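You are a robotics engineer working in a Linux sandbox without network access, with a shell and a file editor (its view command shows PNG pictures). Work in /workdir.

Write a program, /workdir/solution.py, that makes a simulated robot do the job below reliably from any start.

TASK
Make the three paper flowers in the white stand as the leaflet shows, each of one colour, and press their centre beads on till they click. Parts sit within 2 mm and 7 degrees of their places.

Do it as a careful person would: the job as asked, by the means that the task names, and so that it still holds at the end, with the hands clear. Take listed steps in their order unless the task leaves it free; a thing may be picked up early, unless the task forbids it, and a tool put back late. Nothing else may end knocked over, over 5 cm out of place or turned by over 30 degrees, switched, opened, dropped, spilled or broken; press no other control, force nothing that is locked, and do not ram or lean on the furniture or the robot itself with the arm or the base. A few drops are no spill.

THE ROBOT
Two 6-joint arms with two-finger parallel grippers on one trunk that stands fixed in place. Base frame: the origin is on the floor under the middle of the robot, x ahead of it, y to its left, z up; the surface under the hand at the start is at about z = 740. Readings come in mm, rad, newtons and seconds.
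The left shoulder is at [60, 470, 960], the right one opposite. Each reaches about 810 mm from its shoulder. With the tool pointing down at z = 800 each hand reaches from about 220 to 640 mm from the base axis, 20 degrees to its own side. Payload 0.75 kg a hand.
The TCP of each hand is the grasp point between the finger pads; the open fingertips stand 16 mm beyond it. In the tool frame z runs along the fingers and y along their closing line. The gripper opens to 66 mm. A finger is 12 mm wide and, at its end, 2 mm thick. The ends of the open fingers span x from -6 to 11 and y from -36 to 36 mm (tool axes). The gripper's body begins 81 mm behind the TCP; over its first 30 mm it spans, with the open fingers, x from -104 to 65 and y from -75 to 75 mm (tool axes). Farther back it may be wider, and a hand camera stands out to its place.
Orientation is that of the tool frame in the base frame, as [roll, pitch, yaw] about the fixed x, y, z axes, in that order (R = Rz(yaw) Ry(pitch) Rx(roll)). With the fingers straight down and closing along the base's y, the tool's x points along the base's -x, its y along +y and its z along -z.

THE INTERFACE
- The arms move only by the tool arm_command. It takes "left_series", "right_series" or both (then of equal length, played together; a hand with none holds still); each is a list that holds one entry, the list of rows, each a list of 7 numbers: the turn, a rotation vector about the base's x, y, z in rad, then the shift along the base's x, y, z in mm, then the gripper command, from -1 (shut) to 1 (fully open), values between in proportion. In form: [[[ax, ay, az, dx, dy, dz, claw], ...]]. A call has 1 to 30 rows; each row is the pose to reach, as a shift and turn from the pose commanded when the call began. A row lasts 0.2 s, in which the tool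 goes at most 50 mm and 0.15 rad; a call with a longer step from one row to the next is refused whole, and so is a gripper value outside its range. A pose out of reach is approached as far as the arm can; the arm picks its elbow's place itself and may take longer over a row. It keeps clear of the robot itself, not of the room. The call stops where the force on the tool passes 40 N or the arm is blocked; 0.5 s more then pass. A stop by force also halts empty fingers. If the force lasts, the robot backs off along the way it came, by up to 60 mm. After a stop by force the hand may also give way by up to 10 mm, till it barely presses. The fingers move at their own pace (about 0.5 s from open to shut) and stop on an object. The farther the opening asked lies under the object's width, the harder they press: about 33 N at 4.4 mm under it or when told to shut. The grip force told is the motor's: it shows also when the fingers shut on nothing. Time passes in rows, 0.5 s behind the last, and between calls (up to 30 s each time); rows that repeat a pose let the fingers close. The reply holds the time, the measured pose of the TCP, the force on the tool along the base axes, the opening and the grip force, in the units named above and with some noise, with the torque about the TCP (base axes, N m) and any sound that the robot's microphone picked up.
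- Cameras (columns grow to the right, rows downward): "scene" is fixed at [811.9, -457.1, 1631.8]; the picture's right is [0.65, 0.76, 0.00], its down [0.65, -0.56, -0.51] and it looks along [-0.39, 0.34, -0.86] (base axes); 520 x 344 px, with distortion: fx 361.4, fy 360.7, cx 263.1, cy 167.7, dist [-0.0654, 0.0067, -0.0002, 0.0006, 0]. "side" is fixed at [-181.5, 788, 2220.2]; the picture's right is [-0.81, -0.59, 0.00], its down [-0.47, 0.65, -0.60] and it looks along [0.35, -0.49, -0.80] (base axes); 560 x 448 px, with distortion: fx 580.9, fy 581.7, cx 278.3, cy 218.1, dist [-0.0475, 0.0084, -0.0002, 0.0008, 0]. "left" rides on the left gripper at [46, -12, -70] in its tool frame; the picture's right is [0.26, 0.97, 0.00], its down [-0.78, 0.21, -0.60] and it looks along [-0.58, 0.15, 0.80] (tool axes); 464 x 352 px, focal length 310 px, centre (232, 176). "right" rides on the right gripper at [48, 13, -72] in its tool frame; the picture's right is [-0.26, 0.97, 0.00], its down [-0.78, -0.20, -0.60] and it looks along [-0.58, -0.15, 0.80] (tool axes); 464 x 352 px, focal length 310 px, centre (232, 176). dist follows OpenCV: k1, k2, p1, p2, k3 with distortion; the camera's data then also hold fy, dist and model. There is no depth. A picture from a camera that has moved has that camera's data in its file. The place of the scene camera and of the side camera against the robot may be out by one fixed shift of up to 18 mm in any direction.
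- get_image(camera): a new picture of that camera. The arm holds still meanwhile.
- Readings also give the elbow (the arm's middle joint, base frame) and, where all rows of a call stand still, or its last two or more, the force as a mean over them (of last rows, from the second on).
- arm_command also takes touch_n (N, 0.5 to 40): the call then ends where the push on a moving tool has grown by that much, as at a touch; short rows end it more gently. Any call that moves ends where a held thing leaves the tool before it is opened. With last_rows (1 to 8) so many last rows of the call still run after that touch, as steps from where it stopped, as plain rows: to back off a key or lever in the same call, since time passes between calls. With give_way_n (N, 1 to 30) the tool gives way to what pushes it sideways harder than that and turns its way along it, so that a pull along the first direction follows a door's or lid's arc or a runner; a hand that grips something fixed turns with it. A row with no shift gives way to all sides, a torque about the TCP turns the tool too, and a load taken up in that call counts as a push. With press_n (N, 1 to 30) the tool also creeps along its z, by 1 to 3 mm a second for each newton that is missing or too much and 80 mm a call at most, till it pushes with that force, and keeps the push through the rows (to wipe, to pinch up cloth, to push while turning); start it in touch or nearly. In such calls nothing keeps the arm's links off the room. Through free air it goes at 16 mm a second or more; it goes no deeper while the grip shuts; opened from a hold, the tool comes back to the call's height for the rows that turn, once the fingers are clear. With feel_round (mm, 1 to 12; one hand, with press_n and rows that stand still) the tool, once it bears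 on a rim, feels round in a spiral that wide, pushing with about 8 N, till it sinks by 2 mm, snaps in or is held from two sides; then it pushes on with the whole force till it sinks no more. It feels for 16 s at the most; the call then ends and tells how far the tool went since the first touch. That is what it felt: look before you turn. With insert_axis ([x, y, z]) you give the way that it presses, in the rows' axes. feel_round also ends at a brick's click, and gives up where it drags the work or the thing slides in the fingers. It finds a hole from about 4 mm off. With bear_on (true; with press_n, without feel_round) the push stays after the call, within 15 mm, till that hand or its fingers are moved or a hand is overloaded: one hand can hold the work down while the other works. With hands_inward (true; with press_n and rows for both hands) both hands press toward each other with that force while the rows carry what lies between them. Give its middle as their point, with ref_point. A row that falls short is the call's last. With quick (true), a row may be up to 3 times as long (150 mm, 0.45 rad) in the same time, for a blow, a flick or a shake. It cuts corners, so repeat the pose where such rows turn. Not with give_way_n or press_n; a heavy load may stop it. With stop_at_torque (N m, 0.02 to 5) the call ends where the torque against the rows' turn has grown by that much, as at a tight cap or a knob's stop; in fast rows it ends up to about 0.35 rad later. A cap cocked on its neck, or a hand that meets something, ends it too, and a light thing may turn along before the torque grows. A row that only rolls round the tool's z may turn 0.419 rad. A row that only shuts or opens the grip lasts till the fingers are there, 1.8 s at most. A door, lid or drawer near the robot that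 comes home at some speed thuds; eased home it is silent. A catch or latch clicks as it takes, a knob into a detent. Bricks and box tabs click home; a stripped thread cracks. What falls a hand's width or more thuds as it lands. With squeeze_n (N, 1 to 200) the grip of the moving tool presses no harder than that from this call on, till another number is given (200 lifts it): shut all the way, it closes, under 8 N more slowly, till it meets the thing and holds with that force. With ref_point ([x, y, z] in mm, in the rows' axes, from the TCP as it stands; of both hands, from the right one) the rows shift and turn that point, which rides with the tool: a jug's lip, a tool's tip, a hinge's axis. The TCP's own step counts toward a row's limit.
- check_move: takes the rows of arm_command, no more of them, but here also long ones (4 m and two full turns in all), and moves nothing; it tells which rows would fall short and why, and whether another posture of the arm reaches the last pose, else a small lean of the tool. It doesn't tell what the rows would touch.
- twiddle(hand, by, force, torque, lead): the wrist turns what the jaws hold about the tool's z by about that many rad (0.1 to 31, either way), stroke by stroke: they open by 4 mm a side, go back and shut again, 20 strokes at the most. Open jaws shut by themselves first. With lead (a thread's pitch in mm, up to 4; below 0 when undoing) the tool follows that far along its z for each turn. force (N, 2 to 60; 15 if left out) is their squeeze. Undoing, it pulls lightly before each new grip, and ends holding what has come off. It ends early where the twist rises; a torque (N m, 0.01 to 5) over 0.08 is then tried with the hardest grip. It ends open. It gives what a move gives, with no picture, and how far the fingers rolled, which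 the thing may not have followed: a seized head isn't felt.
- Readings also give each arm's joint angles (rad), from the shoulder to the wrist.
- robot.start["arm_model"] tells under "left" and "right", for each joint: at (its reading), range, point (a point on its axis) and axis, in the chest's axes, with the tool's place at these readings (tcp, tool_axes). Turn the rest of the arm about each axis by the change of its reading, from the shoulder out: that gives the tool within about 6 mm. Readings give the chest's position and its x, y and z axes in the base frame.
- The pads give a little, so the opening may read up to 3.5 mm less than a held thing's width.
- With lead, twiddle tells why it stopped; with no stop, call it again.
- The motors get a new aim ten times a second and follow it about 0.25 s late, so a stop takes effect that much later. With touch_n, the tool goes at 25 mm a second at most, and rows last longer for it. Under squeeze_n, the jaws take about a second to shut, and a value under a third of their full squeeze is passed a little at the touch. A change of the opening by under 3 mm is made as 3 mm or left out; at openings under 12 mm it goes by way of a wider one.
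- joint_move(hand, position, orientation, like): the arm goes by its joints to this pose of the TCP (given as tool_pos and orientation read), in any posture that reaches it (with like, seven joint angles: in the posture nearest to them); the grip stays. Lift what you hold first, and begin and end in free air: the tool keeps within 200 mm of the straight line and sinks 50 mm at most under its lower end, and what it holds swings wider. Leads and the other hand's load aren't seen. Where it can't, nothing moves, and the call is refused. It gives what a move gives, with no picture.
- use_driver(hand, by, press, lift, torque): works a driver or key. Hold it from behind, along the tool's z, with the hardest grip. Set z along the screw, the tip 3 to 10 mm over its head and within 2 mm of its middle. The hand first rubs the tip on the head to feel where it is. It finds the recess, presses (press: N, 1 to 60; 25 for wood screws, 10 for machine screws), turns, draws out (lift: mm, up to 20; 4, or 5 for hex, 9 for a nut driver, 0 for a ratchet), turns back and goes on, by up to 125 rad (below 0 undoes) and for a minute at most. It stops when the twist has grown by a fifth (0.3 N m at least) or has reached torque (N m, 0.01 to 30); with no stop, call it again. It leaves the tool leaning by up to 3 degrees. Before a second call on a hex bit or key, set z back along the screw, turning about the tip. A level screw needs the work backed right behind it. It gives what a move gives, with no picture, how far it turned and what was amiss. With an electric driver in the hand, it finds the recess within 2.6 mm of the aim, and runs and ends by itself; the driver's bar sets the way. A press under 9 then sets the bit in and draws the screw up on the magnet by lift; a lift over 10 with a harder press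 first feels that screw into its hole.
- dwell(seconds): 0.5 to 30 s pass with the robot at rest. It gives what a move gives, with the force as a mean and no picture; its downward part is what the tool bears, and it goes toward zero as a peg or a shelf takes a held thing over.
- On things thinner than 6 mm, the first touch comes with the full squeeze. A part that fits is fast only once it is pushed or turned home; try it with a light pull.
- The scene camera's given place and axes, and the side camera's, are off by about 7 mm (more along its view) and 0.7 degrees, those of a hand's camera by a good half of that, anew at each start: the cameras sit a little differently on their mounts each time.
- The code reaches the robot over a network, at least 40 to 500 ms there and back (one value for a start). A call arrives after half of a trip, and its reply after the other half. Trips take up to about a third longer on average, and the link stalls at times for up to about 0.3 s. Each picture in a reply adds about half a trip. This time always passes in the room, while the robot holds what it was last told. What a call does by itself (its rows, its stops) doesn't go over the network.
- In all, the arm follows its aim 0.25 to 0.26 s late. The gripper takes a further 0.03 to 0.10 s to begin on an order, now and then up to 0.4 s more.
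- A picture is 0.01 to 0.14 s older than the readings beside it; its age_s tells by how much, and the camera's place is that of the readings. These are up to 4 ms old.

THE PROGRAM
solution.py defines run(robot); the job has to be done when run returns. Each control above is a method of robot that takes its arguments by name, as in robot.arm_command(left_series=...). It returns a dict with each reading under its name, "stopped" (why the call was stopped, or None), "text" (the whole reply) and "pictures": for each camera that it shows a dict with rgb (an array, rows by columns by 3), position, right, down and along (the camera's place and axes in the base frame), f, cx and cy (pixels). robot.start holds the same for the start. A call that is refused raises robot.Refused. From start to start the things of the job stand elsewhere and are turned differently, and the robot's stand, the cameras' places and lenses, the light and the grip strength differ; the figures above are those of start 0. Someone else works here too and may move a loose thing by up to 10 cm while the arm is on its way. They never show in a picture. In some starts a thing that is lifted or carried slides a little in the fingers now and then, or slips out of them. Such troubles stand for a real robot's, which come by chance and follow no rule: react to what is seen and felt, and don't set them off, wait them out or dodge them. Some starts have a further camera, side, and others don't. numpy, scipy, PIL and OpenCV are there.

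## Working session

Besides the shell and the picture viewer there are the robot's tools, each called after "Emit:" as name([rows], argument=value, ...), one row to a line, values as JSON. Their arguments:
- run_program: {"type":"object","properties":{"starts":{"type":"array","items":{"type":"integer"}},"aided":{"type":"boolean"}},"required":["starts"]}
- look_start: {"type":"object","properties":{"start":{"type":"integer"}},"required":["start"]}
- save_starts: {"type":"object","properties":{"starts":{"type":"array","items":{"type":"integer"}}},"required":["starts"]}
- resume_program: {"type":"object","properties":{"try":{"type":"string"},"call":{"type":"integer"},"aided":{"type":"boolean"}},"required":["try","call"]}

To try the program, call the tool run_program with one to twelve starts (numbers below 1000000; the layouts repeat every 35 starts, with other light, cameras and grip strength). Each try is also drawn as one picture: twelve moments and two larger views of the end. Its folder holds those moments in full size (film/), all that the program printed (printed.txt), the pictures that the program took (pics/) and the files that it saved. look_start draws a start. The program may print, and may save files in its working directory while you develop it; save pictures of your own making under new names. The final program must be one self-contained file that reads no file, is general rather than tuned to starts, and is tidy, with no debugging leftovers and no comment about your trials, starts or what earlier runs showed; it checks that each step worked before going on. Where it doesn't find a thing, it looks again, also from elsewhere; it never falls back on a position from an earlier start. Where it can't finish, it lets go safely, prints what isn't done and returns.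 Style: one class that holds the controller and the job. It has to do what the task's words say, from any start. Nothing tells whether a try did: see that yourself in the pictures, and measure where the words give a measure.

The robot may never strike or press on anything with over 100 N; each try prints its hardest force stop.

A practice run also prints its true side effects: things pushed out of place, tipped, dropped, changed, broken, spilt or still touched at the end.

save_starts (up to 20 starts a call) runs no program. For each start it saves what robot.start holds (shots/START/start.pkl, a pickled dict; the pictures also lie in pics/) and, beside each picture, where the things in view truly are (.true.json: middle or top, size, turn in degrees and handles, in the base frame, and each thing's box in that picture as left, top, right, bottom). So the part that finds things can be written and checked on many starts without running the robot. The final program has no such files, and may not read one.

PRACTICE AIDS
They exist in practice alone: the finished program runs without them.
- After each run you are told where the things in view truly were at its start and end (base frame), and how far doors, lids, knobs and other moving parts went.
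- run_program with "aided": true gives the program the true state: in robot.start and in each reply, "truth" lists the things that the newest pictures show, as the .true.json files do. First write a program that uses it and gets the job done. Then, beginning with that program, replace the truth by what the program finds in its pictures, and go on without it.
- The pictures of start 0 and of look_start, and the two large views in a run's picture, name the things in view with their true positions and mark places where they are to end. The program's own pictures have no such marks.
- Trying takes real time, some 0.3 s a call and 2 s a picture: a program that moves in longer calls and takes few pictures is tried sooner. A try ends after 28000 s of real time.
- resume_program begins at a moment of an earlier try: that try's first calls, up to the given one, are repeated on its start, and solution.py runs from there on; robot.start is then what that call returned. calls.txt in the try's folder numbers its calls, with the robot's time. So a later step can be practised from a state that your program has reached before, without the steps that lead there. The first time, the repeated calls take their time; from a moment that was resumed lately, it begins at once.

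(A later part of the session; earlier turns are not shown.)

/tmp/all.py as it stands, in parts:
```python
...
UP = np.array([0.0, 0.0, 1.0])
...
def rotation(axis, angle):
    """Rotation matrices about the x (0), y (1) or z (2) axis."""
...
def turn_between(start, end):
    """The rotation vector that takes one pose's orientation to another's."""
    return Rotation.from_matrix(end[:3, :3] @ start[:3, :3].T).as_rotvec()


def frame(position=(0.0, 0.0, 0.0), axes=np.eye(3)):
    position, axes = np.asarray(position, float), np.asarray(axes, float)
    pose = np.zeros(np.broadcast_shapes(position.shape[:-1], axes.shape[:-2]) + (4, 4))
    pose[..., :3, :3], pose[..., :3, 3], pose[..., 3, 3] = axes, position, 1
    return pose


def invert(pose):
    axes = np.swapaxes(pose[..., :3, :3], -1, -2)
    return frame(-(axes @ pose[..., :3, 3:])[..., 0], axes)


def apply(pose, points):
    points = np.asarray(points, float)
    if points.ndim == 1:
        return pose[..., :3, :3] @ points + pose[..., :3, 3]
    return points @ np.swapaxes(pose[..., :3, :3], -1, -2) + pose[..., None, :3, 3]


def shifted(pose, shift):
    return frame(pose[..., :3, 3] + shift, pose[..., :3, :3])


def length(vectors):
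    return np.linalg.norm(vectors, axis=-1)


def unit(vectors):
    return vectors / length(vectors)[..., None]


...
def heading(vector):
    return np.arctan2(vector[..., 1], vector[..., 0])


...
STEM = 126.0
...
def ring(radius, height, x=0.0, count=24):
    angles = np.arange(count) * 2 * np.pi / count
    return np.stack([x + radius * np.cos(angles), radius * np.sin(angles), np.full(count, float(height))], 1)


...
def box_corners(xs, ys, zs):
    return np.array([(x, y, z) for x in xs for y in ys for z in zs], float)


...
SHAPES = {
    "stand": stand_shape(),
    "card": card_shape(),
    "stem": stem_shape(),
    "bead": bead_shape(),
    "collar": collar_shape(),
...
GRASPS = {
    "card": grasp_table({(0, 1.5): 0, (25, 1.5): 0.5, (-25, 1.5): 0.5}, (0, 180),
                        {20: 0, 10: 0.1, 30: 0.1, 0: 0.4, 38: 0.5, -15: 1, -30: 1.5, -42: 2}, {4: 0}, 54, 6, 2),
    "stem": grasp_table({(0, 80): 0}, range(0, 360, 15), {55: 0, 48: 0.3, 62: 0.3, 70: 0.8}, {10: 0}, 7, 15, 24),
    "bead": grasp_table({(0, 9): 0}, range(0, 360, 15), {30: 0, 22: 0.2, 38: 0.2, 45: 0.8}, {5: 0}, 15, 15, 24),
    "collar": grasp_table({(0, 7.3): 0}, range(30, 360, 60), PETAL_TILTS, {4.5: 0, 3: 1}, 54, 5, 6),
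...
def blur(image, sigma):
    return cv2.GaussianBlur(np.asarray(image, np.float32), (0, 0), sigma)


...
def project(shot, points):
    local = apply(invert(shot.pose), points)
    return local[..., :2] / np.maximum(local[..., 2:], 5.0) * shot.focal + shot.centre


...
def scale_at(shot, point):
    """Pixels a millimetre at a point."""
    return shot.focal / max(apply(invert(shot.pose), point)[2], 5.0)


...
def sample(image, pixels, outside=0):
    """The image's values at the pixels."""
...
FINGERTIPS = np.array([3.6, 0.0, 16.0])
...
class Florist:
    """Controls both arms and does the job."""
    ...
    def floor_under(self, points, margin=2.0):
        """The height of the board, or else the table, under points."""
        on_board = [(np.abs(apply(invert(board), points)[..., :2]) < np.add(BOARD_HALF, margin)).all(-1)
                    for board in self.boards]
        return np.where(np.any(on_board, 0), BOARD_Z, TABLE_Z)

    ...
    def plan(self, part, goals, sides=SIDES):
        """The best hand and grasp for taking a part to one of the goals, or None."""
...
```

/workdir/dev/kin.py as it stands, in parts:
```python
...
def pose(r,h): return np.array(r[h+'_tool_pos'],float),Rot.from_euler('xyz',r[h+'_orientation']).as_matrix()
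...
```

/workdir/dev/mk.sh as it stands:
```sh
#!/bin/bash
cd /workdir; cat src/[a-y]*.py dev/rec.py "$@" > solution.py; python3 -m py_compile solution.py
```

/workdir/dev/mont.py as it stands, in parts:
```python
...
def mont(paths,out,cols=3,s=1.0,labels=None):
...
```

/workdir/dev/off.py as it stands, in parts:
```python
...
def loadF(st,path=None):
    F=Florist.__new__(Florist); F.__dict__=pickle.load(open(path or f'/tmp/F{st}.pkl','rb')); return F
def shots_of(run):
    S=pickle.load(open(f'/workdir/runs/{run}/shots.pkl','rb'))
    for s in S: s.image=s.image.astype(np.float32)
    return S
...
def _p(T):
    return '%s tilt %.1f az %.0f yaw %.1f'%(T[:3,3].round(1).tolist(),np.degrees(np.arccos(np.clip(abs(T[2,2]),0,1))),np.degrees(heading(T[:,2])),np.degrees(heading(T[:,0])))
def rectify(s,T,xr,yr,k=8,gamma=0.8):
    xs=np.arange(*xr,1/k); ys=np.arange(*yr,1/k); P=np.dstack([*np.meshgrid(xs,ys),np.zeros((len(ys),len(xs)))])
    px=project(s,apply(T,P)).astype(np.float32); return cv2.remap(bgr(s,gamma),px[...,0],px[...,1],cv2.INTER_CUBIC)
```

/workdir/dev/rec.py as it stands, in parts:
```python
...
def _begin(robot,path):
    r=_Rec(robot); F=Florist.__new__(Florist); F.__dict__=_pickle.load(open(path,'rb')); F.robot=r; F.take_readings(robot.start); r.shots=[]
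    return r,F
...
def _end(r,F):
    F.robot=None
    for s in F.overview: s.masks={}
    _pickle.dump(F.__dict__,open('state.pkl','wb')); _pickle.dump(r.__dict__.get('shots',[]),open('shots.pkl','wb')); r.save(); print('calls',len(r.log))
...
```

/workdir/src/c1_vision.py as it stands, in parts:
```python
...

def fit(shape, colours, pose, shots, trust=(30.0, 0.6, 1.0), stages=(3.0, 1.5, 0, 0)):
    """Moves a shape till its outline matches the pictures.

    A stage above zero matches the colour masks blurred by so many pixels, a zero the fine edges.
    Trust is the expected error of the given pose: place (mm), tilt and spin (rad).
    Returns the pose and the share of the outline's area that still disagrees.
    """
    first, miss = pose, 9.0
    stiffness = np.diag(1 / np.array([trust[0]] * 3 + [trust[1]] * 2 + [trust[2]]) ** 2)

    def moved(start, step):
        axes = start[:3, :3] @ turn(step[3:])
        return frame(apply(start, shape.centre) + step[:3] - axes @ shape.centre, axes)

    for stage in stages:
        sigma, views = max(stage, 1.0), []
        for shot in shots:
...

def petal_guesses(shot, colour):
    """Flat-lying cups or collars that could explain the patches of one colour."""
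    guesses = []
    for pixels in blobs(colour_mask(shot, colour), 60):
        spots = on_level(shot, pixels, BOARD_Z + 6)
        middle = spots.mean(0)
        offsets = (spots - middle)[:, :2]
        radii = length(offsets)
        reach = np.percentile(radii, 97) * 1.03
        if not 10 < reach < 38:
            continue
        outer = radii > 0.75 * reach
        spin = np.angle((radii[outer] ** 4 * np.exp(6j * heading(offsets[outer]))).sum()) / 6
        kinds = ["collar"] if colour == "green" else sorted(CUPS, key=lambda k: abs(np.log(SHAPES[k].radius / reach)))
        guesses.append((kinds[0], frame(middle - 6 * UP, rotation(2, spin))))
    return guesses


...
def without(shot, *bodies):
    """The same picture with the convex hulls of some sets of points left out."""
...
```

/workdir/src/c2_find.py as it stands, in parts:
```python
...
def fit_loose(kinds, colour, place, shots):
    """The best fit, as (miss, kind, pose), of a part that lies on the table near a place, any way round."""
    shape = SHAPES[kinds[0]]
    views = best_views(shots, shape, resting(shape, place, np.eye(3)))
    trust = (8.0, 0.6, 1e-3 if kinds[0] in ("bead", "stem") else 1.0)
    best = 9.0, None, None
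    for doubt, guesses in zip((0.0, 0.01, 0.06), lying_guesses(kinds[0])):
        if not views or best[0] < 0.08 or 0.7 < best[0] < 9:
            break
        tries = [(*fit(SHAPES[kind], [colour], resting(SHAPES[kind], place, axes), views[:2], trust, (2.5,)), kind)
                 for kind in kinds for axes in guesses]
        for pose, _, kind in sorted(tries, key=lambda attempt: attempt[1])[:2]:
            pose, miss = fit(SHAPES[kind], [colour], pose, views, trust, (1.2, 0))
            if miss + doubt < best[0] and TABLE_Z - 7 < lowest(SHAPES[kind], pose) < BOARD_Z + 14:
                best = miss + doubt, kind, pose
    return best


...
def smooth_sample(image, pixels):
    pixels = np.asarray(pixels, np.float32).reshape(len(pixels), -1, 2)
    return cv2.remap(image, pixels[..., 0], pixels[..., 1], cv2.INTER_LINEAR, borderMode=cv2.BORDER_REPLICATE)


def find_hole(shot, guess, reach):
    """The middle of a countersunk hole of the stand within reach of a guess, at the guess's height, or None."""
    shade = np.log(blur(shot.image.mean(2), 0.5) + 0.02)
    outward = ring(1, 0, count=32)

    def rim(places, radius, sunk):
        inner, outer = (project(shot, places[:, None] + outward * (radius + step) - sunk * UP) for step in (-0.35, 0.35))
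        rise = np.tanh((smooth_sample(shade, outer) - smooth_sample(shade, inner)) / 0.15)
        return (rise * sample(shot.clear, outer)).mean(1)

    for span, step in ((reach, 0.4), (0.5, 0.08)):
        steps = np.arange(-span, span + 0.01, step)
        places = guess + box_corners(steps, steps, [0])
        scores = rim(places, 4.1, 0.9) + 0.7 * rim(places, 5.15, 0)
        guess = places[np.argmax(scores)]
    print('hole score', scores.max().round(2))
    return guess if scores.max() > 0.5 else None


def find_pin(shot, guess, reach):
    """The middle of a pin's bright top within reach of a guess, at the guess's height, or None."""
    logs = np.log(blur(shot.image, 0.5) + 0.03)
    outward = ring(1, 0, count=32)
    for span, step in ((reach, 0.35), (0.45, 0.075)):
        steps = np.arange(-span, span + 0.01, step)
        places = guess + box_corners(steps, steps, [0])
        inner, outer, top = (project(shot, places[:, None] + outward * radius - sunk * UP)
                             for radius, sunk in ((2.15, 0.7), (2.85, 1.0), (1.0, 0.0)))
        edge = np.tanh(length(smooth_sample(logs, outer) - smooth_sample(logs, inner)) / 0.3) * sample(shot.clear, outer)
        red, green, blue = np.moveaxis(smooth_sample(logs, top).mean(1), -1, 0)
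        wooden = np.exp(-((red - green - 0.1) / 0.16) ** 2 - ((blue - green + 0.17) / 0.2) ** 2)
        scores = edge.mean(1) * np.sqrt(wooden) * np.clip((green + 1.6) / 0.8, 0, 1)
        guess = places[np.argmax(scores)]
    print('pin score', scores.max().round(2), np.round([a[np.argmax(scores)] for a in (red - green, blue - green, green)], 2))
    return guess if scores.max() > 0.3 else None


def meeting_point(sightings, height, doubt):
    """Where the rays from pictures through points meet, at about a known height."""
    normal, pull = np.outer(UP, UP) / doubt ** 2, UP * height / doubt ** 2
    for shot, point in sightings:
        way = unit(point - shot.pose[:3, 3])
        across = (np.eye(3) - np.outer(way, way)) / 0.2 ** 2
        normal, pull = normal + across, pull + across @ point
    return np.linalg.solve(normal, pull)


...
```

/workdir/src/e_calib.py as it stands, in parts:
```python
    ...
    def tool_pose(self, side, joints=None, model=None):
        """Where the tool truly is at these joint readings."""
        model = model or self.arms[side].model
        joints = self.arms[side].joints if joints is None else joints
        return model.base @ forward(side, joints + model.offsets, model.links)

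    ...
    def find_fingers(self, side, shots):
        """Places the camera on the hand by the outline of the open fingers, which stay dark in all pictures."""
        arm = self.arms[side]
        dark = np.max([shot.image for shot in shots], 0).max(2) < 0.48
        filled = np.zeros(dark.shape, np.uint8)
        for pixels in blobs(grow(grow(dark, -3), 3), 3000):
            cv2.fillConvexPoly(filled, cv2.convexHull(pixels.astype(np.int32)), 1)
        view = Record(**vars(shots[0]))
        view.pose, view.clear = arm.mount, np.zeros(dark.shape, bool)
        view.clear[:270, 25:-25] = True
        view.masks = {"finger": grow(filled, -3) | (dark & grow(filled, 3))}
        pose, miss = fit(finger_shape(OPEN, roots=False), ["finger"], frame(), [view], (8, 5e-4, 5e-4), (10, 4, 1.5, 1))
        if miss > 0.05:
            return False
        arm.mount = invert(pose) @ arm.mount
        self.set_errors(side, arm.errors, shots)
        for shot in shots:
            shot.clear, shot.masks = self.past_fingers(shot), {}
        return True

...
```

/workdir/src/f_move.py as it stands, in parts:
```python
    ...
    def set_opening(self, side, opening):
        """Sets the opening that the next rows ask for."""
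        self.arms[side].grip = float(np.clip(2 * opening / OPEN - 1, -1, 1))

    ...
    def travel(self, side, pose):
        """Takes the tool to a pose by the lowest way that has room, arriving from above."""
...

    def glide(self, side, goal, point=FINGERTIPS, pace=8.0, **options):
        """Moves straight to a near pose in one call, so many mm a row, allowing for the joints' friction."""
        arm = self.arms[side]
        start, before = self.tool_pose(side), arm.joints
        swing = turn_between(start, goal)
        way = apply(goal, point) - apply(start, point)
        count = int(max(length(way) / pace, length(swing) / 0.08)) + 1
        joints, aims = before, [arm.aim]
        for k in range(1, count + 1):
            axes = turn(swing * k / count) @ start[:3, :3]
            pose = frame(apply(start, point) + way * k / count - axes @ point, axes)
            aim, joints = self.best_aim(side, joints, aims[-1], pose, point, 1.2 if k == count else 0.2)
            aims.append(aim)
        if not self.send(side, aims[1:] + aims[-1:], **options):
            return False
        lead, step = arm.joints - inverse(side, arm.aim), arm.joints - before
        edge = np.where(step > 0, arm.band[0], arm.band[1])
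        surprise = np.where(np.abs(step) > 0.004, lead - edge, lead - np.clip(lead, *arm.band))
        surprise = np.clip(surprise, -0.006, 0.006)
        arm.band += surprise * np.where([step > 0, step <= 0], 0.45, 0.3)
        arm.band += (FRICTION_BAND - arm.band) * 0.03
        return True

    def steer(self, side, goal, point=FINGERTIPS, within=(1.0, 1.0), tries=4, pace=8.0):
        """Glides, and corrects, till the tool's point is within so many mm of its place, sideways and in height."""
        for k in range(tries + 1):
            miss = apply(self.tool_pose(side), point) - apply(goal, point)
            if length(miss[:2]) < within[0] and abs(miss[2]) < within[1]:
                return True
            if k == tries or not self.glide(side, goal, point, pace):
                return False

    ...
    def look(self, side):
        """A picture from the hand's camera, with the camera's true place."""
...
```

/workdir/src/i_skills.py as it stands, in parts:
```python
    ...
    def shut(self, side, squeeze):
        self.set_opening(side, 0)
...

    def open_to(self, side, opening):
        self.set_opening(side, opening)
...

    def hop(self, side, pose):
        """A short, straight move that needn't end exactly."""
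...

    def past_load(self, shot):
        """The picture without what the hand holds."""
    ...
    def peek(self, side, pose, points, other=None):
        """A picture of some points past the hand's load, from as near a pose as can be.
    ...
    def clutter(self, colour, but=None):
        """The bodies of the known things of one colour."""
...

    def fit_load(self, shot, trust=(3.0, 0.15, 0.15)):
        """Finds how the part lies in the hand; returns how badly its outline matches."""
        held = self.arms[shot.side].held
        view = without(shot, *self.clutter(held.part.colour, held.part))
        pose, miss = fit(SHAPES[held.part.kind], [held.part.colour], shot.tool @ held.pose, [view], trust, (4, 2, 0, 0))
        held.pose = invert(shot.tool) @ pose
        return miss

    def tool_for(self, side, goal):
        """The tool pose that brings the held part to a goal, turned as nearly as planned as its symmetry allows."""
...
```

View /workdir/view/a.png

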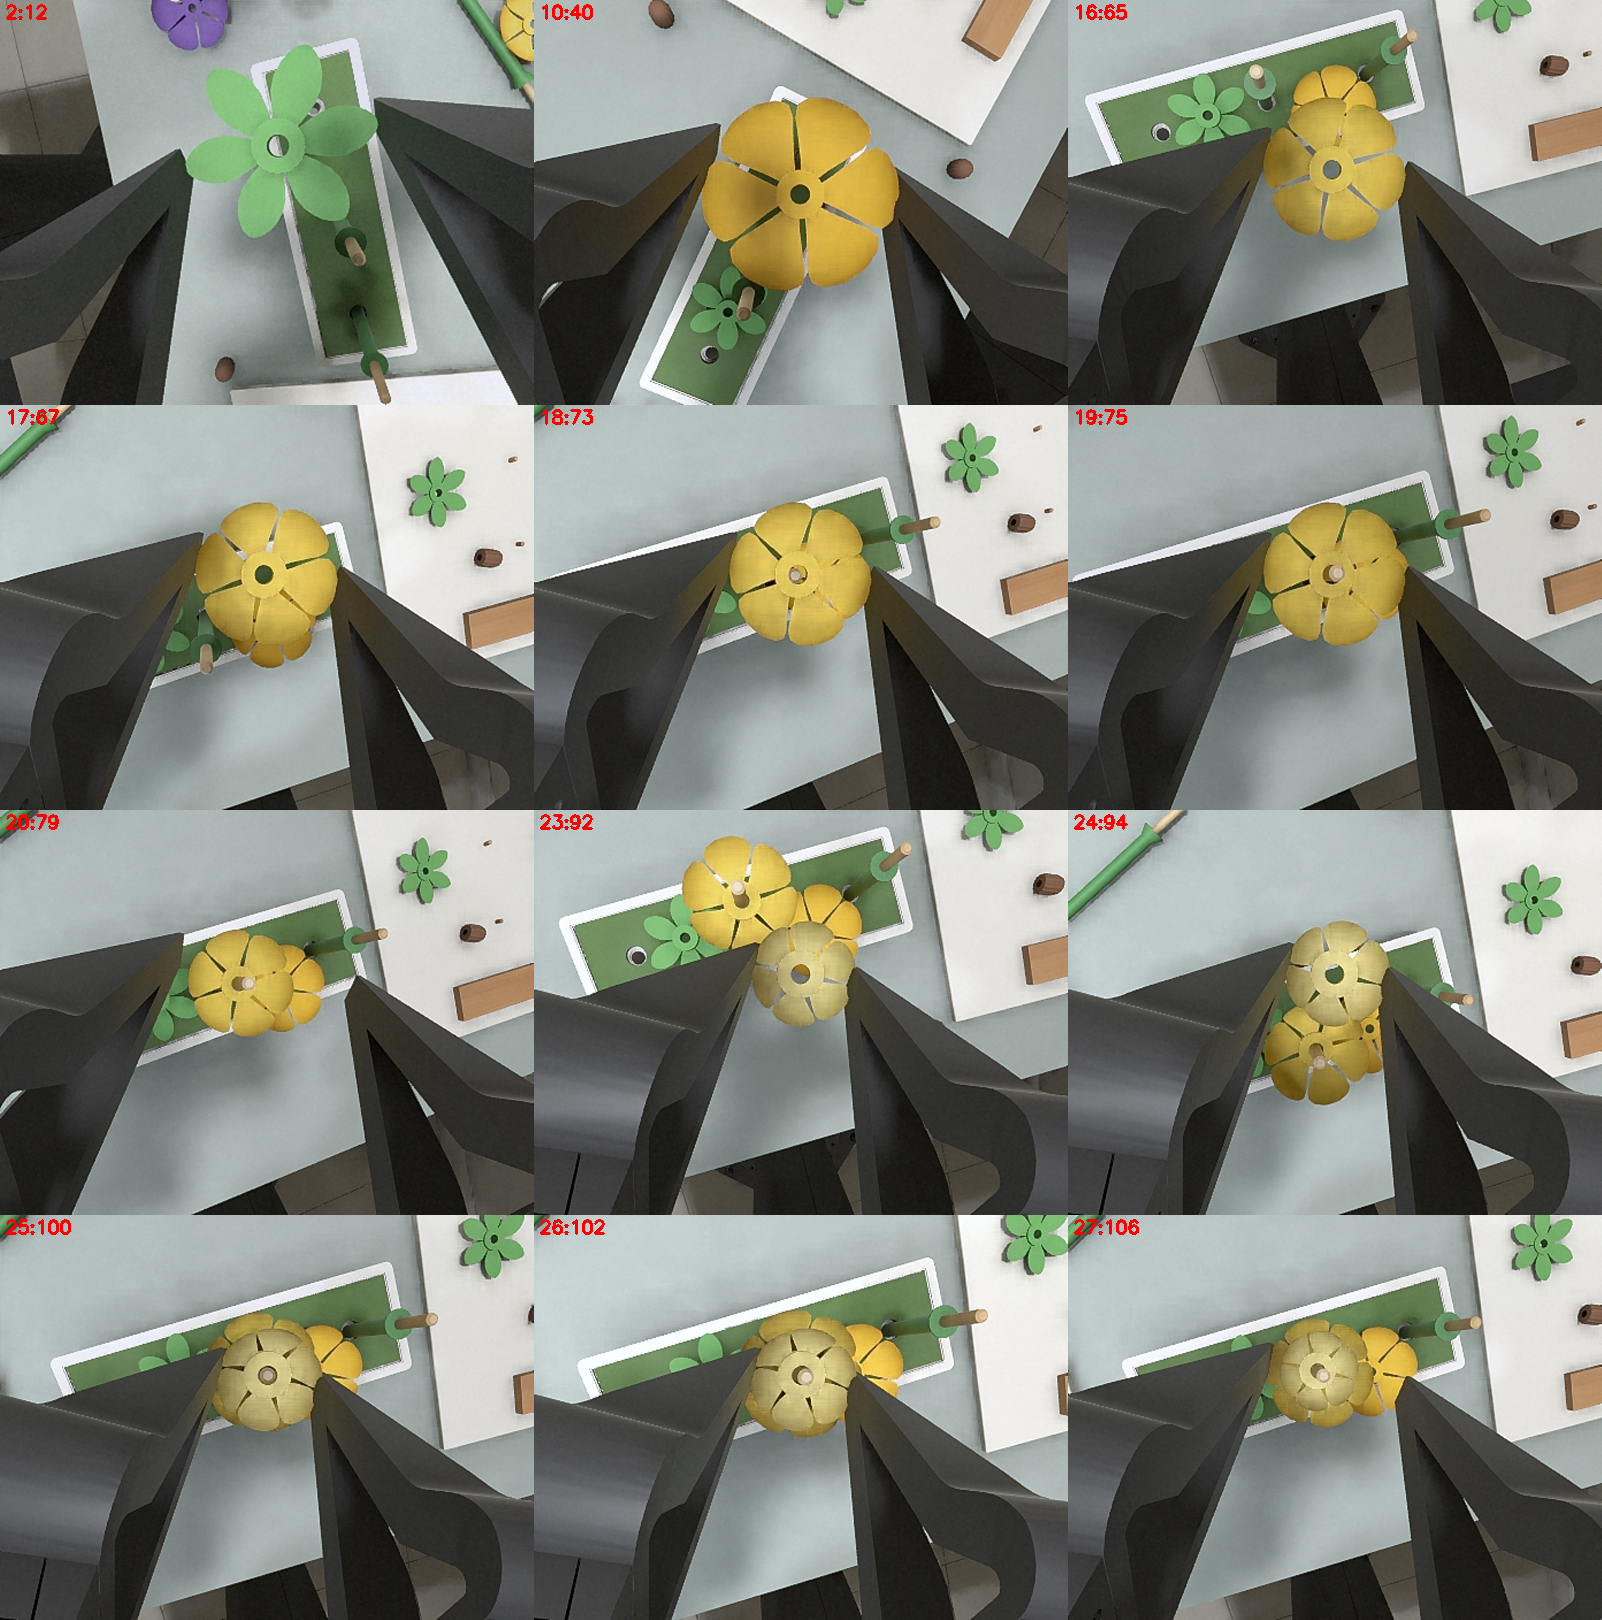

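```bash
cd /workdir; cat > dev/t19.py <<'E'
exec(open('/workdir/dev/off.py').read())
S=shots_of('022_start0'); ims=[]; idx=[2,3,5,6,9,10,16,17,18,19,20,23,24,25,26,27]
for i in idx:
    s=S[i]; top=np.array([450.7,-32.2,892]); im=rectify(s,frame(top),(-10,10),(-10,10),16)
    cv2.circle(im,(160,160),40,(0,0,255),1); ims.append(im)
    w=unit(top-s.pose[:3,3]); print(i,np.degrees(np.arccos(-w[2])).round(),scale_at(s,top).round(2))
mont(ims,'view/a.png',4,1,[str(i) for i in idx])
E
python3 dev/t19.py
```

```text
2 19.0 2.36
3 18.0 2.49
5 5.0 3.37
6 3.0 2.7
9 19.0 2.52
10 20.0 2.48
16 11.0 2.32
17 18.0 2.34
18 13.0 2.62
19 14.0 2.86
20 12.0 2.38
23 13.0 2.55
24 15.0 2.35
25 9.0 2.66
26 9.0 2.89
27 7.0 2.43
```

View /workdir/view/a.png

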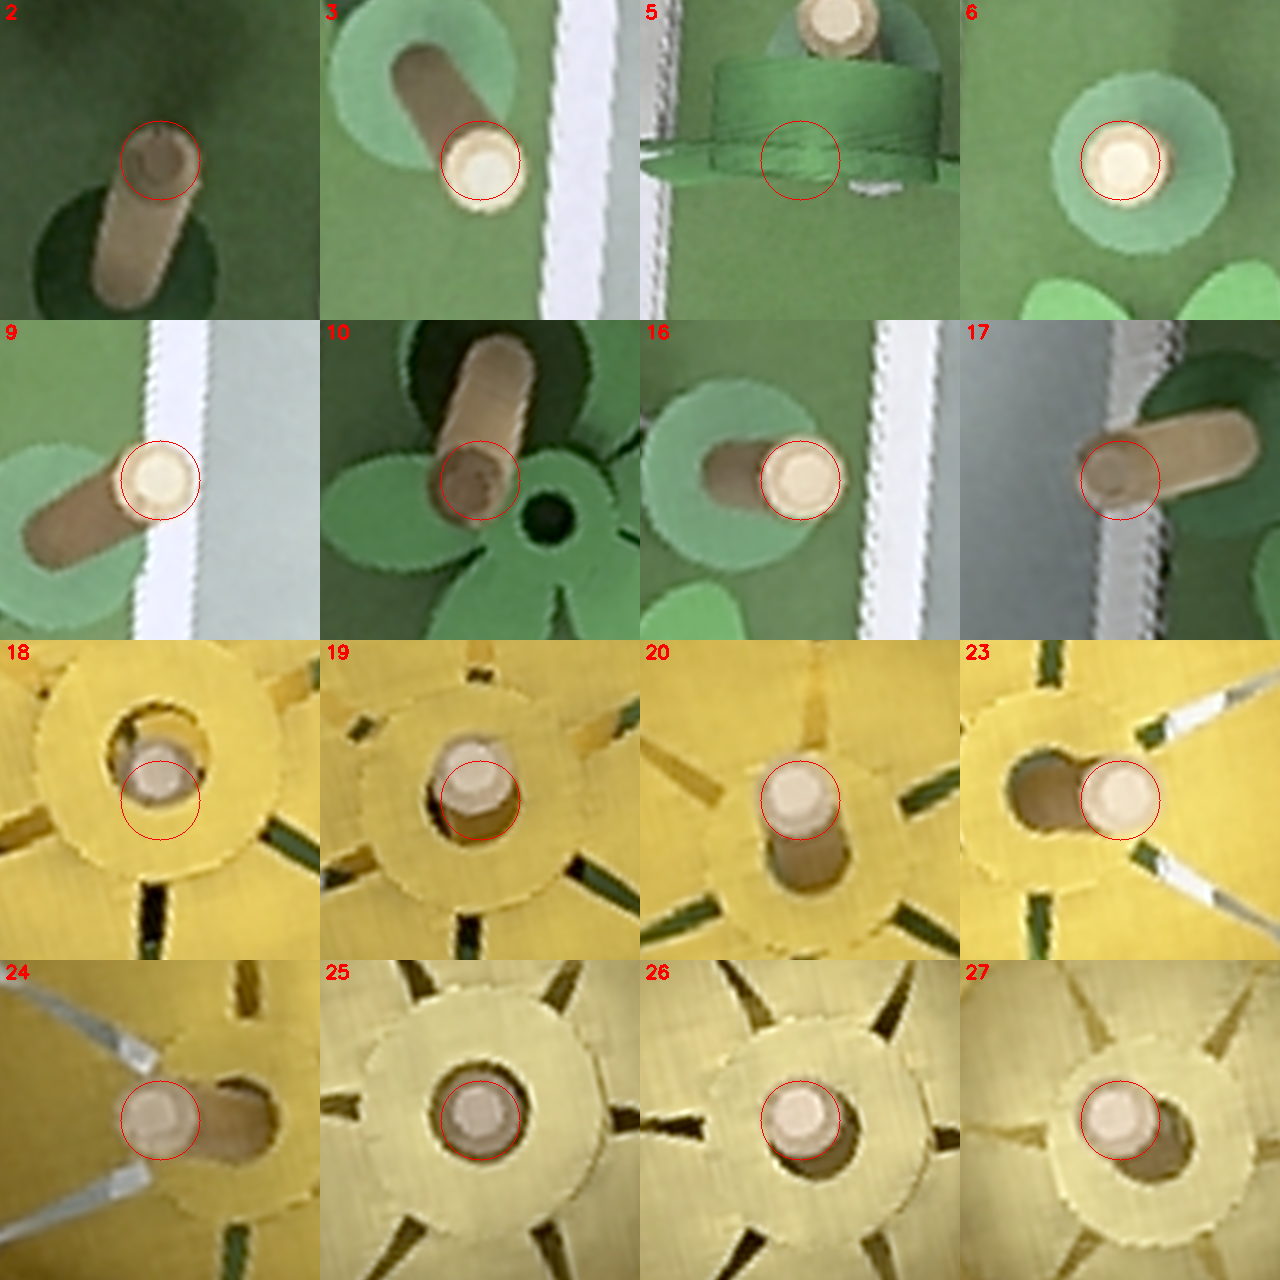

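```bash
cd /workdir; python3 - <<'E'
s=open('src/c2_find.py').read()
a=s.index('def find_pin('); b=s.index('def meeting_point(')
s=s[:a]+'''def woodenness(logs):
    """How much logarithms of colours look like the pins' pale wood, from 0 to 1."""
    red, blue = logs[..., 0] - logs[..., 1], logs[..., 2] - logs[..., 1]
    strength, stray = 0.47 * red - 0.88 * blue, 0.88 * red + 0.47 * blue
    return (np.exp(-(stray / (0.05 + 0.15 * np.abs(strength))) ** 2)
            * np.clip(np.minimum(strength - 0.02, 0.7 - strength) / 0.08, 0, 1))


def find_pin(shot, guess, reach):
    """The middle of a pin's top within reach of a guess, at the guess's height, or None."""
    logs = np.log(blur(shot.image, 0.5) + 0.03)
    outward = ring(1, 0, count=32)
    far = np.clip(1.3 + 3 * outward @ unit((guess - shot.pose[:3, 3]) * [1, 1, 0]), 0, 1)
    for span, step in ((reach, 0.35), (0.45, 0.075)):
        steps = np.arange(-span, span + 0.01, step)
        places = guess + box_corners(steps, steps, [0])
        pixels = [project(shot, places[:, None] + outward * radius - sunk * UP)
                  for radius, sunk in ((1.0, 0.0), (2.1, 0.7), (2.9, 1.0), (3.5, 1.0))]
        top, inner, outer, beyond = (smooth_sample(logs, spots) for spots in pixels)
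        edge = np.tanh(length(outer - inner) / 0.35) * sample(shot.clear, pixels[2])
        wooden = np.maximum(woodenness(top), np.clip(top.min(-1) / 0.1 + 0.5, 0, 1)).mean(1) + woodenness(inner).mean(1)
        scores = edge * (0.25 + far * (1 - woodenness(beyond)))
        scores = scores.sum(1) / (0.25 + far).sum() * np.sqrt(wooden / 2)
        guess = places[np.argmax(scores)]
    print('pin score', scores.max().round(2))
    return guess if scores.max() > 0.3 else None


'''+s[b:]
open('src/c2_find.py','w').write(s)
E
cat > dev/t19.py <<'E'
exec(open('/workdir/dev/off.py').read())
S=shots_of('022_start0'); ims=[]; idx=[2,3,6,9,10,11,13,16,17,18,19,20,23,24,25,26,27]
cases=[(S[i],np.array([450.7,-32.2,892])) for i in idx]+[(S[i],np.array([454.2,-102.3,874])) for i in (2,3,6,11,13,16,17,20,23,27)]
for s,top in cases:
    im=rectify(s,frame(top),(-10,10),(-10,10),10); p=find_pin(s,top,6)
    if p is not None: cv2.circle(im,tuple(((p-top)[:2]*160+1600).astype(int).tolist()),400,(0,0,255),1,8,4)
    ims.append(im); print(None if p is None else p-top, 'elsewhere', find_pin(s,top+[14,0,0],6))
mont(ims,'view/a.png',7,1)
E
python3 dev/t19.py | paste - - - 
```

```text
pin score 0.79	pin score 0.05	[0.02 0.15 0.  ] elsewhere None
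pin score 0.84	pin score 0.11	[0.3  0.65 0.  ] elsewhere None
pin score 0.85	pin score 0.35	[0.3  0.22 0.  ] elsewhere [470.25 -37.77 892.  ]
pin score 0.71	pin score 0.0	[-0.2  -0.13  0.  ] elsewhere None
pin score 0.77	pin score 0.24	[-0.98  0.65  0.  ] elsewhere None
pin score 0.0	pin score 0.31	None elsewhere [469.2 -37.5 892. ]
pin score 0.86	pin score 0.37	[-0.4  -0.13  0.  ] elsewhere [468.5  -30.85 892.  ]
pin score 0.95	pin score 0.14	[ 0.23 -0.13  0.  ] elsewhere None
pin score 0.81	pin score 0.31	[-0.68 -0.48  0.  ] elsewhere [458.25 -34.93 892.  ]
pin score 0.77	pin score 0.29	[-0.48 -2.1   0.  ] elsewhere None
pin score 0.84	pin score 0.23	[-0.48 -1.45  0.  ] elsewhere None
pin score 0.72	pin score 0.4	[-0.33 -0.6   0.  ] elsewhere [471.05 -25.85 892.  ]
pin score 0.68	pin score 0.12	[0.15 0.22 0.  ] elsewhere None
pin score 0.73	pin score 0.23	[-0.4 -0.4  0. ] elsewhere None
pin score 0.84	pin score 0.3	[ 0.3  -0.33  0.  ] elsewhere [462.   -30.35 892.  ]
pin score 0.63	pin score 0.3	[ 0.57 -0.33  0.  ] elsewhere [461.65 -29.15 892.  ]
pin score 0.63	pin score 0.25	[-0.4  -0.33  0.  ] elsewhere None
pin score 0.89	pin score 0.06	[1.27 0.02 0.  ] elsewhere None
pin score 0.92	pin score 0.1	[1.55 0.85 0.  ] elsewhere None
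pin score 0.74	pin score 0.25	[1.35 0.02 0.  ] elsewhere None
pin score 0.79	pin score 0.13	[ 0.65 -1.1   0.  ] elsewhere None
pin score 0.68	pin score 0.25	[ 0.8  -0.67  0.  ] elsewhere None
pin score 0.58	pin score 0.47	[ 1.2 -0.4  0. ] elsewhere [464.93 -98.15 874.  ]
pin score 0.16	pin score 0.3	None elsewhere [ 472.35 -101.23  874.  ]
pin score 0.82	pin score 0.27	[ 0.88 -0.95  0.  ] elsewhere None
pin score 0.62	pin score 0.26	[ 1.2  -0.67  0.  ] elsewhere None
pin score 0.69	pin score 0.28	[ 0.57 -1.03  0.  ] elsewhere None
```

View /workdir/view/a.png

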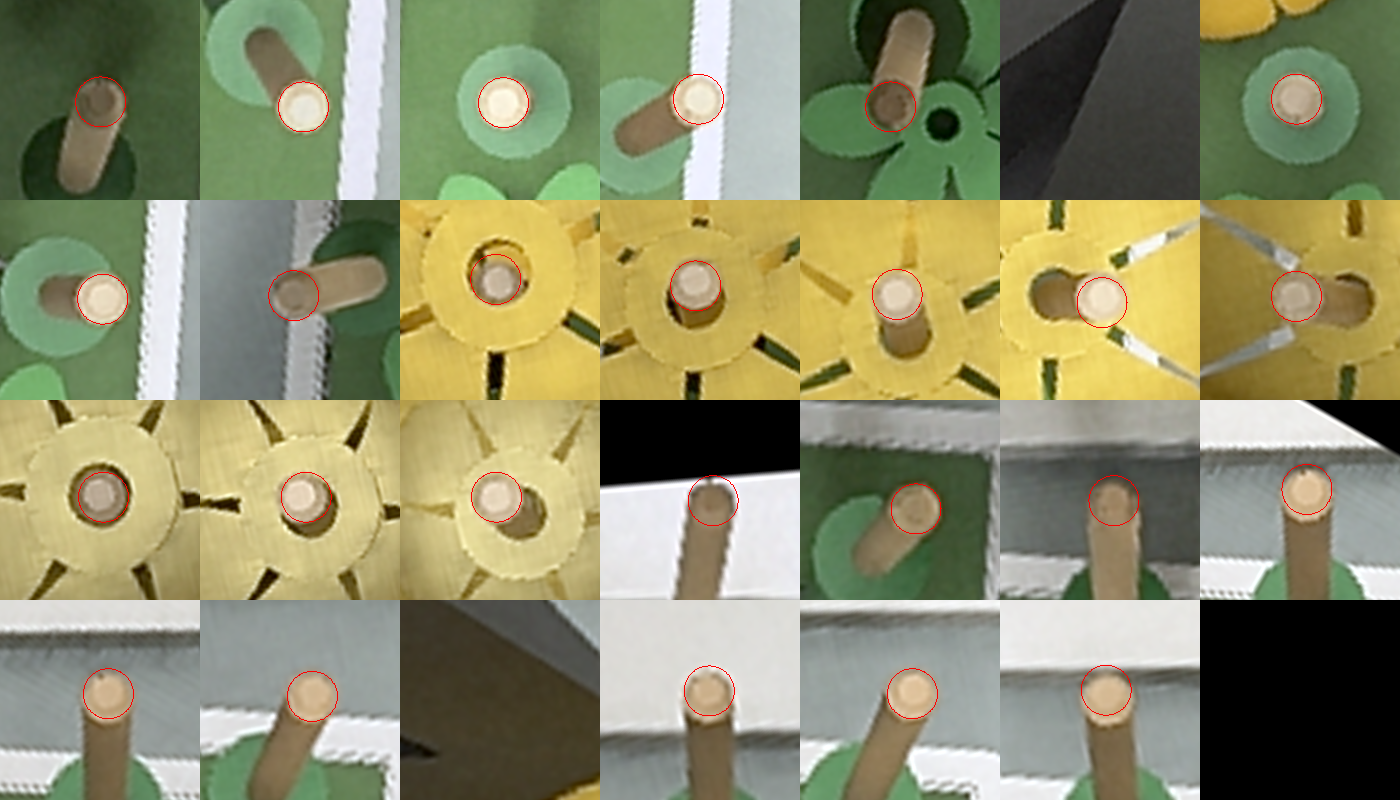

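```bash
cd /workdir; python3 - <<'E'
s=open('src/c1_vision.py').read()
s=s.replace("trust=(30.0, 0.6, 1.0)","trust=(30.0, 30.0, 0.6, 1.0)")
s=s.replace("Trust is the expected error of the given pose: place (mm), tilt and spin (rad).","Trust is the expected error of the given pose: place and height (mm), tilt and spin (rad).")
s=s.replace("np.diag(1 / np.array([trust[0]] * 3 + [trust[1]] * 2 + [trust[2]]) ** 2)","np.diag(1 / np.repeat(trust, (2, 1, 2, 1)) ** 2)")
s=s.replace('''def petal_guesses(''','''def refit(shape, colour, pose, shots, reach=3.0):
    """Fits a part near its known pose; it keeps its height and tilt unless the pictures clearly tell otherwise."""
    spin = 1e-4 if shape is SHAPES["bead"] else 0.2
    free, free_miss = fit(shape, [colour], pose, shots, (reach, 3, 0.15, spin), (reach + 1, 2, 0, 0))
    start = frame([*apply(free, shape.centre)[:2], apply(pose, shape.centre)[2]], pose[:3, :3]) @ frame(-shape.centre)
    start = start @ frame(axes=rotation(2, (pose[:3, :3].T @ turn_between(pose, free))[2]))
    kept, kept_miss = fit(shape, [colour], start, shots, (2, 1e-3, 1e-4, spin), (1.5, 0, 0))
    changed = abs((apply(free, shape.centre) - apply(kept, shape.centre))[2]) > 2.5 or free[:3, 2] @ pose[:3, 2] < 0.996
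    return (free, free_miss) if changed and free_miss < kept_miss - 0.01 else (kept, kept_miss)


def petal_guesses(''')
open('src/c1_vision.py','w').write(s)
s=open('src/c2_find.py').read()
s=s.replace("trust = (8.0, 0.6, 1e-3","trust = (8.0, 8.0, 0.6, 1e-3")
s=s.replace("return guess if scores.max() > 0.3 else None","return guess if scores.max() > 0.5 else None")
open('src/c2_find.py','w').write(s)
s=open('src/e_calib.py').read()
s=s.replace("(8, 5e-4, 5e-4)","(8, 8, 5e-4, 5e-4)")
open('src/e_calib.py','w').write(s)
s=open('src/i_skills.py').read()
s=s.replace("def fit_load(self, shot, trust=(3.0, 0.15, 0.15)):","def fit_load(self, shot):")
s=s.replace("pose, miss = fit(SHAPES[held.part.kind], [held.part.colour], shot.tool @ held.pose, [view], trust, (4, 2, 0, 0))","pose, miss = refit(SHAPES[held.part.kind], held.part.colour, shot.tool @ held.pose, [view])")
open('src/i_skills.py','w').write(s)
s=open('src/f_move.py').read()
s=s.replace("def glide(self, side, goal, point=FINGERTIPS, pace=8.0, **options):","def glide(self, side, goal, point=FINGERTIPS, pace=8.0, rest=1, **options):")
s=s.replace('''"""Moves straight to a near pose in one call, so many mm a row, allowing for the joints' friction."""''','''"""Moves straight to a near pose, so many mm a row, and rests there for some rows, allowing for the joints' friction."""''')
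s=s.replace("1.2 if k == count else 0.2)","1.0 + 0.2 * rest if k == count else 0.2)")
s=s.replace("aims[1:] + aims[-1:], **options","aims[1:] + aims[-1:] * rest, **options")
s=s.replace("if k == tries or not self.glide(side, goal, point, pace):","if k == tries or not self.glide(side, goal, point, pace, rest=14 if length(miss) < 2 else 1):")
open('src/f_move.py','w').write(s)
s=open('dev/rec.py').read()
s+='''_glide=Florist.glide
def _glide2(self,side,goal,point=FINGERTIPS,pace=8.0,rest=1,**o):
    a=self.arms[side]; j0=a.joints; b0=a.band.copy(); aim0=a.aim; m0=apply(self.tool_pose(side),point)-apply(goal,point); ok=_glide(self,side,goal,point,pace,rest,**o)
    if hasattr(self.robot,'log'): self.robot.notes.append(dict(call=len(self.robot.log),side=side,m0=m0,m1=apply(self.tool_pose(side),point)-apply(goal,point),rest=rest,j0=j0,j1=a.joints,band=b0,aim0=aim0,aim=a.aim,goal=goal,point=point))
    return ok
Florist.glide=_glide2
'''
open('dev/rec.py','w').write(s)
E
cat > dev/e14.py <<'E'
def run(robot):
    r,F=_begin(robot,'/workdir/runs/019_start0/state.pkl')
    try:
        st=sorted(F.parts[1:4],key=lambda P:P.pose[2,3]); st[0].pose=None; st[1].pose=frame([454.2,-102.3,748]); st[2].pose=frame([450.7,-32.2,766])
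        stem=st[2]; seat=100
        for kind,col,spin,hub,offs in (('collar','green',30,7.8,(1.4,1.9)),('large','pink',0,3,()),('middle','pink',30,3,()),('small','yellow',0,3,(1.4,1.9))):
            G=GRASPS[kind]; sh=SHAPES[kind]
            goal=frame(apply(stem.pose,[0,0,seat+2]),F.stand.pose[:3,:3]@rotation(2,np.radians(spin)))
            opts=[(F.plan(P,goal@G.symmetry),P) for P in F.parts if P.kind==kind and P.colour==col]; pl,P=min((o for o in opts if o[0]),key=lambda o:o[0].cost)
            h=pl.side; arm=F.arms[h]; print('=====',kind,h,round(pl.cost,2),_p(pl.grasp),_p(pl.arrival))
            F.set_opening(h,G.width+14); F.travel(h,shifted(P.pose@pl.grasp,45*UP)); s=F.look(h)
            flat=frame([*P.pose[:2,3],F.floor_under(P.pose[:3,3])],rotation(2,heading(P.pose[:,0])))
            pose,miss=refit(sh,col,flat,[without(s,*F.clutter(col,P))],4); print('part',_p(P.pose),_p(pose),round(float(miss),3))
            P.pose=pose; T=pose@pl.grasp
            F.steer(h,shifted(T,14*UP),within=(1.5,2),pace=15,tries=2); print(F.steer(h,T,within=(1,1),pace=6,tries=2),_p(F.tool_pose(h)),_p(T))
            F.shut(h,G.squeeze); print('opening',arm.opening,F.reply[h+'_grasp_force']); arm.held=Record(part=P,pose=invert(F.tool_pose(h))@P.pose,arrival=pl.arrival)
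            F.glide(h,shifted(T,35*UP),pace=7); s=F.look(h); print('held',_p(arm.held.pose)); m=F.fit_load(s); print('held',_p(arm.held.pose),round(float(m),3),arm.opening)
            top=apply(stem.pose,[0,0,STEM]); base=F.tool_for(h,frame(top+9*UP,goal[:3,:3])); F.travel(h,base)
            s=F.peek(h,base,top+ring(6,0)); top=find_pin(F.past_load(s),top,5); m=F.fit_load(s); print('held',_p(arm.held.pose),round(float(m),3),'pin',top)
            pt=arm.held.pose[:3,3]; T=F.tool_for(h,frame(top,goal[:3,:3])); ex=unit(T[:3,0]*[1,1,0]); ey=np.cross(UP,ex)
            F.hop(h,shifted(T,9*UP))
            for off in [d*e for d in offs for e in (ex,ey)]+[0*ex]:
                U=shifted(T,off); F.steer(h,shifted(U,4*UP),pt,(.4,1.2)); a=(F.tool_pose(h)@arm.held.pose)[:3,3]-top; s=F.look(h); p=find_pin(s,top,3)
                F.glide(h,shifted(U,-5*UP),pt,pace=2); b=(F.tool_pose(h)@arm.held.pose)[:3,3]-top; s=F.look(h); q=find_pin(s,top,4)
                print('off',off.round(1),a.round(1),b.round(1),None if p is None else (p-top).round(1),None if q is None else (q-top).round(1))
                if off.any(): F.glide(h,shifted(U,6*UP),pt,pace=3)
            F.glide(h,shifted(T,(seat+3-STEM)*UP),pt,pace=4); print('down',_p(F.tool_pose(h)@arm.held.pose))
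            F.open_to(h,G.width+10); arm.held=None; F.hop(h,shifted(T,15*UP)); s=F.look(h)
            pose,miss=fit(sh,[col],shifted(goal,-2*UP),[without(s,*F.clutter(col,P))],(3,3,.1,.1),(4,2,0,0)); print('placed',_p(invert(stem.pose)@pose),round(float(miss),3),np.degrees(heading(goal[:,0])))
            P.pose=shifted(goal,-2*UP); seat+=hub
    finally: _end(r,F)
E
dev/mk.sh dev/e14.py; python3 - <<'E'
exec(open('/workdir/dev/off.py').read())
F=loadF(0,'/workdir/runs/019_start0/state.pkl')
st=sorted(F.parts[1:4],key=lambda P:P.pose[2,3]); st[0].pose=None; st[1].pose=frame([454.2,-102.3,748]); st[2].pose=frame([450.7,-32.2,766])
for P in F.parts[4:]:
    pl=F.plan(P,frame([450.7,-32.2,878],F.stand.pose[:3,:3])@GRASPS[P.kind].symmetry); print(P.kind,P.colour,_p(P.pose),pl and (pl.side,round(pl.cost,1)))
E
```

```text
large pink [465.5, 251.2, 747.8] tilt 1.7 az -169 yaw 29.4 ('left', np.float64(0.3))
middle pink [407.4, 340.5, 747.9] tilt 3.4 az -76 yaw -16.6 ('left', np.float64(0.3))
small pink [625.7, 327.4, 748.9] tilt 1.5 az -165 yaw -29.3 ('left', np.float64(0.5))
large yellow [605.3, 70.8, 739.5] tilt 2.5 az -144 yaw -5.8 ('left', np.float64(0.9))
middle yellow [452.2, 140.0, 747.5] tilt 1.8 az 101 yaw 16.0 ('left', np.float64(0.4))
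small yellow [402.4, 258.0, 747.5] tilt 0.6 az 78 yaw 11.2 ('left', np.float64(0.4))
large purple [371.4, 130.4, 746.0] tilt 27.3 az -94 yaw 53.8 ('left', np.float64(1.1))
middle purple [578.7, 247.2, 747.6] tilt 1.0 az -174 yaw 5.5 ('left', np.float64(0.5))
small purple [532.9, 332.2, 748.9] tilt 2.0 az 2 yaw 30.2 ('left', np.float64(0.5))
collar green [687.5, -282.9, 739.8] tilt 2.7 az -135 yaw 15.9 ('right', np.float64(0.5))
collar green [496.6, -229.6, 747.0] tilt 1.7 az 96 yaw -4.4 ('right', np.float64(0.4))
collar green [509.6, -302.3, 747.7] tilt 1.4 az -84 yaw 30.0 ('right', np.float64(0.3))
bead brown [433.5, -257.8, 753.8] tilt 83.4 az -108 yaw -117.7 None
bead brown [592.9, -147.0, 741.8] tilt 9.6 az -137 yaw -1.5 ('right', np.float64(0.8))
bead brown [343.0, -157.5, 741.7] tilt 2.7 az 105 yaw -1.4 ('right', np.float64(0.5))
```

```bash
cd /workdir; sed -i "s/('small','yellow',0,3/('small','pink',0,3/" dev/e14.py; dev/mk.sh dev/e14.py
```

```text
(no output)
```

Emit:
resume_program(try="019_start0", call=247)

```text
start 0: the program crashed; ended at 556 s after 86 calls; force stops 0; side effects: fl middle0 is still touched; picture: runs/023_start0/film.png
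truly, at the start (base frame, mm): white flower stand middle [457.0, -30.0, 763.0], turned -87.0 degrees; moss card middle [382.0, -300.0, 757.0], turned -90.0 degrees; flower stem middle [585.0, -385.0, 811.0], turned -90.0 degrees; leaf collar middle [693.0, -280.0, 744.0], turned -164.0 degrees; large petal cup middle [471.0, 254.0, 754.0], turned 89.0 degrees; middle petal cup middle [413.0, 342.0, 754.0], turned -77.0 degrees; small petal cup middle [631.0, 329.0, 754.0], turned 91.0 degrees; flower stem middle [515.0, -385.0, 811.0], turned -90.0 degrees; leaf collar middle [515.0, -300.0, 752.0], turned -90.0 degrees; large petal cup middle [610.0, 73.0, 746.0], turned 174.0 degrees; middle petal cup middle [458.0, 143.0, 754.0], turned -44.0 degrees; small petal cup middle [408.0, 260.0, 754.0], turned -49.0 degrees; flower stem middle [445.0, -385.0, 811.0], turned -90.0 degrees; leaf collar middle [502.0, -227.0, 752.0], turned 176.0 degrees; large petal cup middle [377.0, 130.0, 751.0], turned 54.0 degrees; middle petal cup middle [584.0, 249.0, 754.0], turned -55.0 degrees
truly, at the end (base frame, mm): white flower stand middle [457.0, -30.0, 763.0], turned -87.0 degrees; moss card middle [457.0, -30.0, 785.0], turned 93.0 degrees; flower stem middle [454.0, -27.0, 829.0], turned -41.0 degrees; leaf collar middle [693.0, -280.0, 744.0], turned -164.0 degrees; large petal cup middle [569.0, -84.0, 746.0], turned 131.0 degrees; middle petal cup middle [424.0, -58.0, 905.0], turned 63.0 degrees; small petal cup middle [631.0, 329.0, 754.0], turned 91.0 degrees; flower stem middle [461.0, -99.0, 811.0], turned -45.0 degrees; leaf collar middle [378.0, -2.0, 744.0], turned -41.0 degrees; large petal cup middle [611.0, 73.0, 747.0], turned 174.0 degrees; middle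 petal cup middle [458.0, 143.0, 754.0], turned -44.0 degrees; small petal cup middle [408.0, 260.0, 754.0], turned -49.0 degrees; flower stem middle [583.0, 68.0, 746.0], turned -155.0 degrees; leaf collar middle [501.0, -228.0, 752.0], turned 175.0 degrees; large petal cup middle [377.0, 130.0, 751.0], turned 54.0 degrees; middle petal cup middle [584.0, 249.0, 754.0], turned -55.0 degrees
opening 42.2 3.9
held [-2.7, 0.7, 23.5] tilt 30.5 az 1 yaw -145.8
held [-3.0, 0.3, 23.3] tilt 30.5 az 1 yaw -145.7 0.029 42.2
pin score 0.36
held [-3.2, 0.4, 23.2] tilt 30.5 az 1 yaw -145.9 0.028 pin None
  r = _umath_linalg.det(a, signature=signature)
real s 377 cpu 5
calls 86
Traceback (most recent call last):
  File "solution.py", line 1446, in run
    F.hop(h,shifted(T,9*UP))
    ~~~~~^^^^^^^^^^^^^^^^^^^
  File "solution.py", line 1334, in hop
    return self.steer(side, pose, within=(2.5, 2.5), tries=1, pace=20.0)
           ~~~~~~~~~~^^^^^^^^^^^^^^^^^^^^^^^^^^^^^^^^^^^^^^^^^^^^^^^^^^^
  File "solution.py", line 1183, in steer
    if k == tries or not self.glide(side, goal, point, pace, rest=14 if length(miss) < 2 else 1):
                         ~~~~~~~~~~^^^^^^^^^^^^^^^^^^^^^^^^^^^^^^^^^^^^^^^^^^^^^^^^^^^^^^^^^^^^^
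  File "solution.py", line 1422, in _glide2
    a=self.arms[side]; j0=a.joints; b0=a.band.copy(); aim0=a.aim; m0=apply(self.tool_pose(side),point)-apply(goal,point); ok=_glide(self,side,goal,point,pace,rest,**o)
                                                                                                                             ~~~~~~^^^^^^^^^^^^^^^^^^^^^^^^^^^^^^^^^^^^
  File "solution.py", line 1158, in glide
    swing = turn_between(start, goal)
  File "solution.py", line 47, in turn_between
    return Rotation.from_matrix(end[:3, :3] @ start[:3, :3].T).as_rotvec()
           ~~~~~~~~~~~~~~~~~~~~^^^^^^^^^^^^^^^^^^^^^^^^^^^^^^^
  File "scipy/spatial/transform/_rotation.pyx", line 1159, in scipy.spatial.transform._rotation.Rotation.from_matrix
numpy.linalg.LinAlgError: SVD did not converge
```

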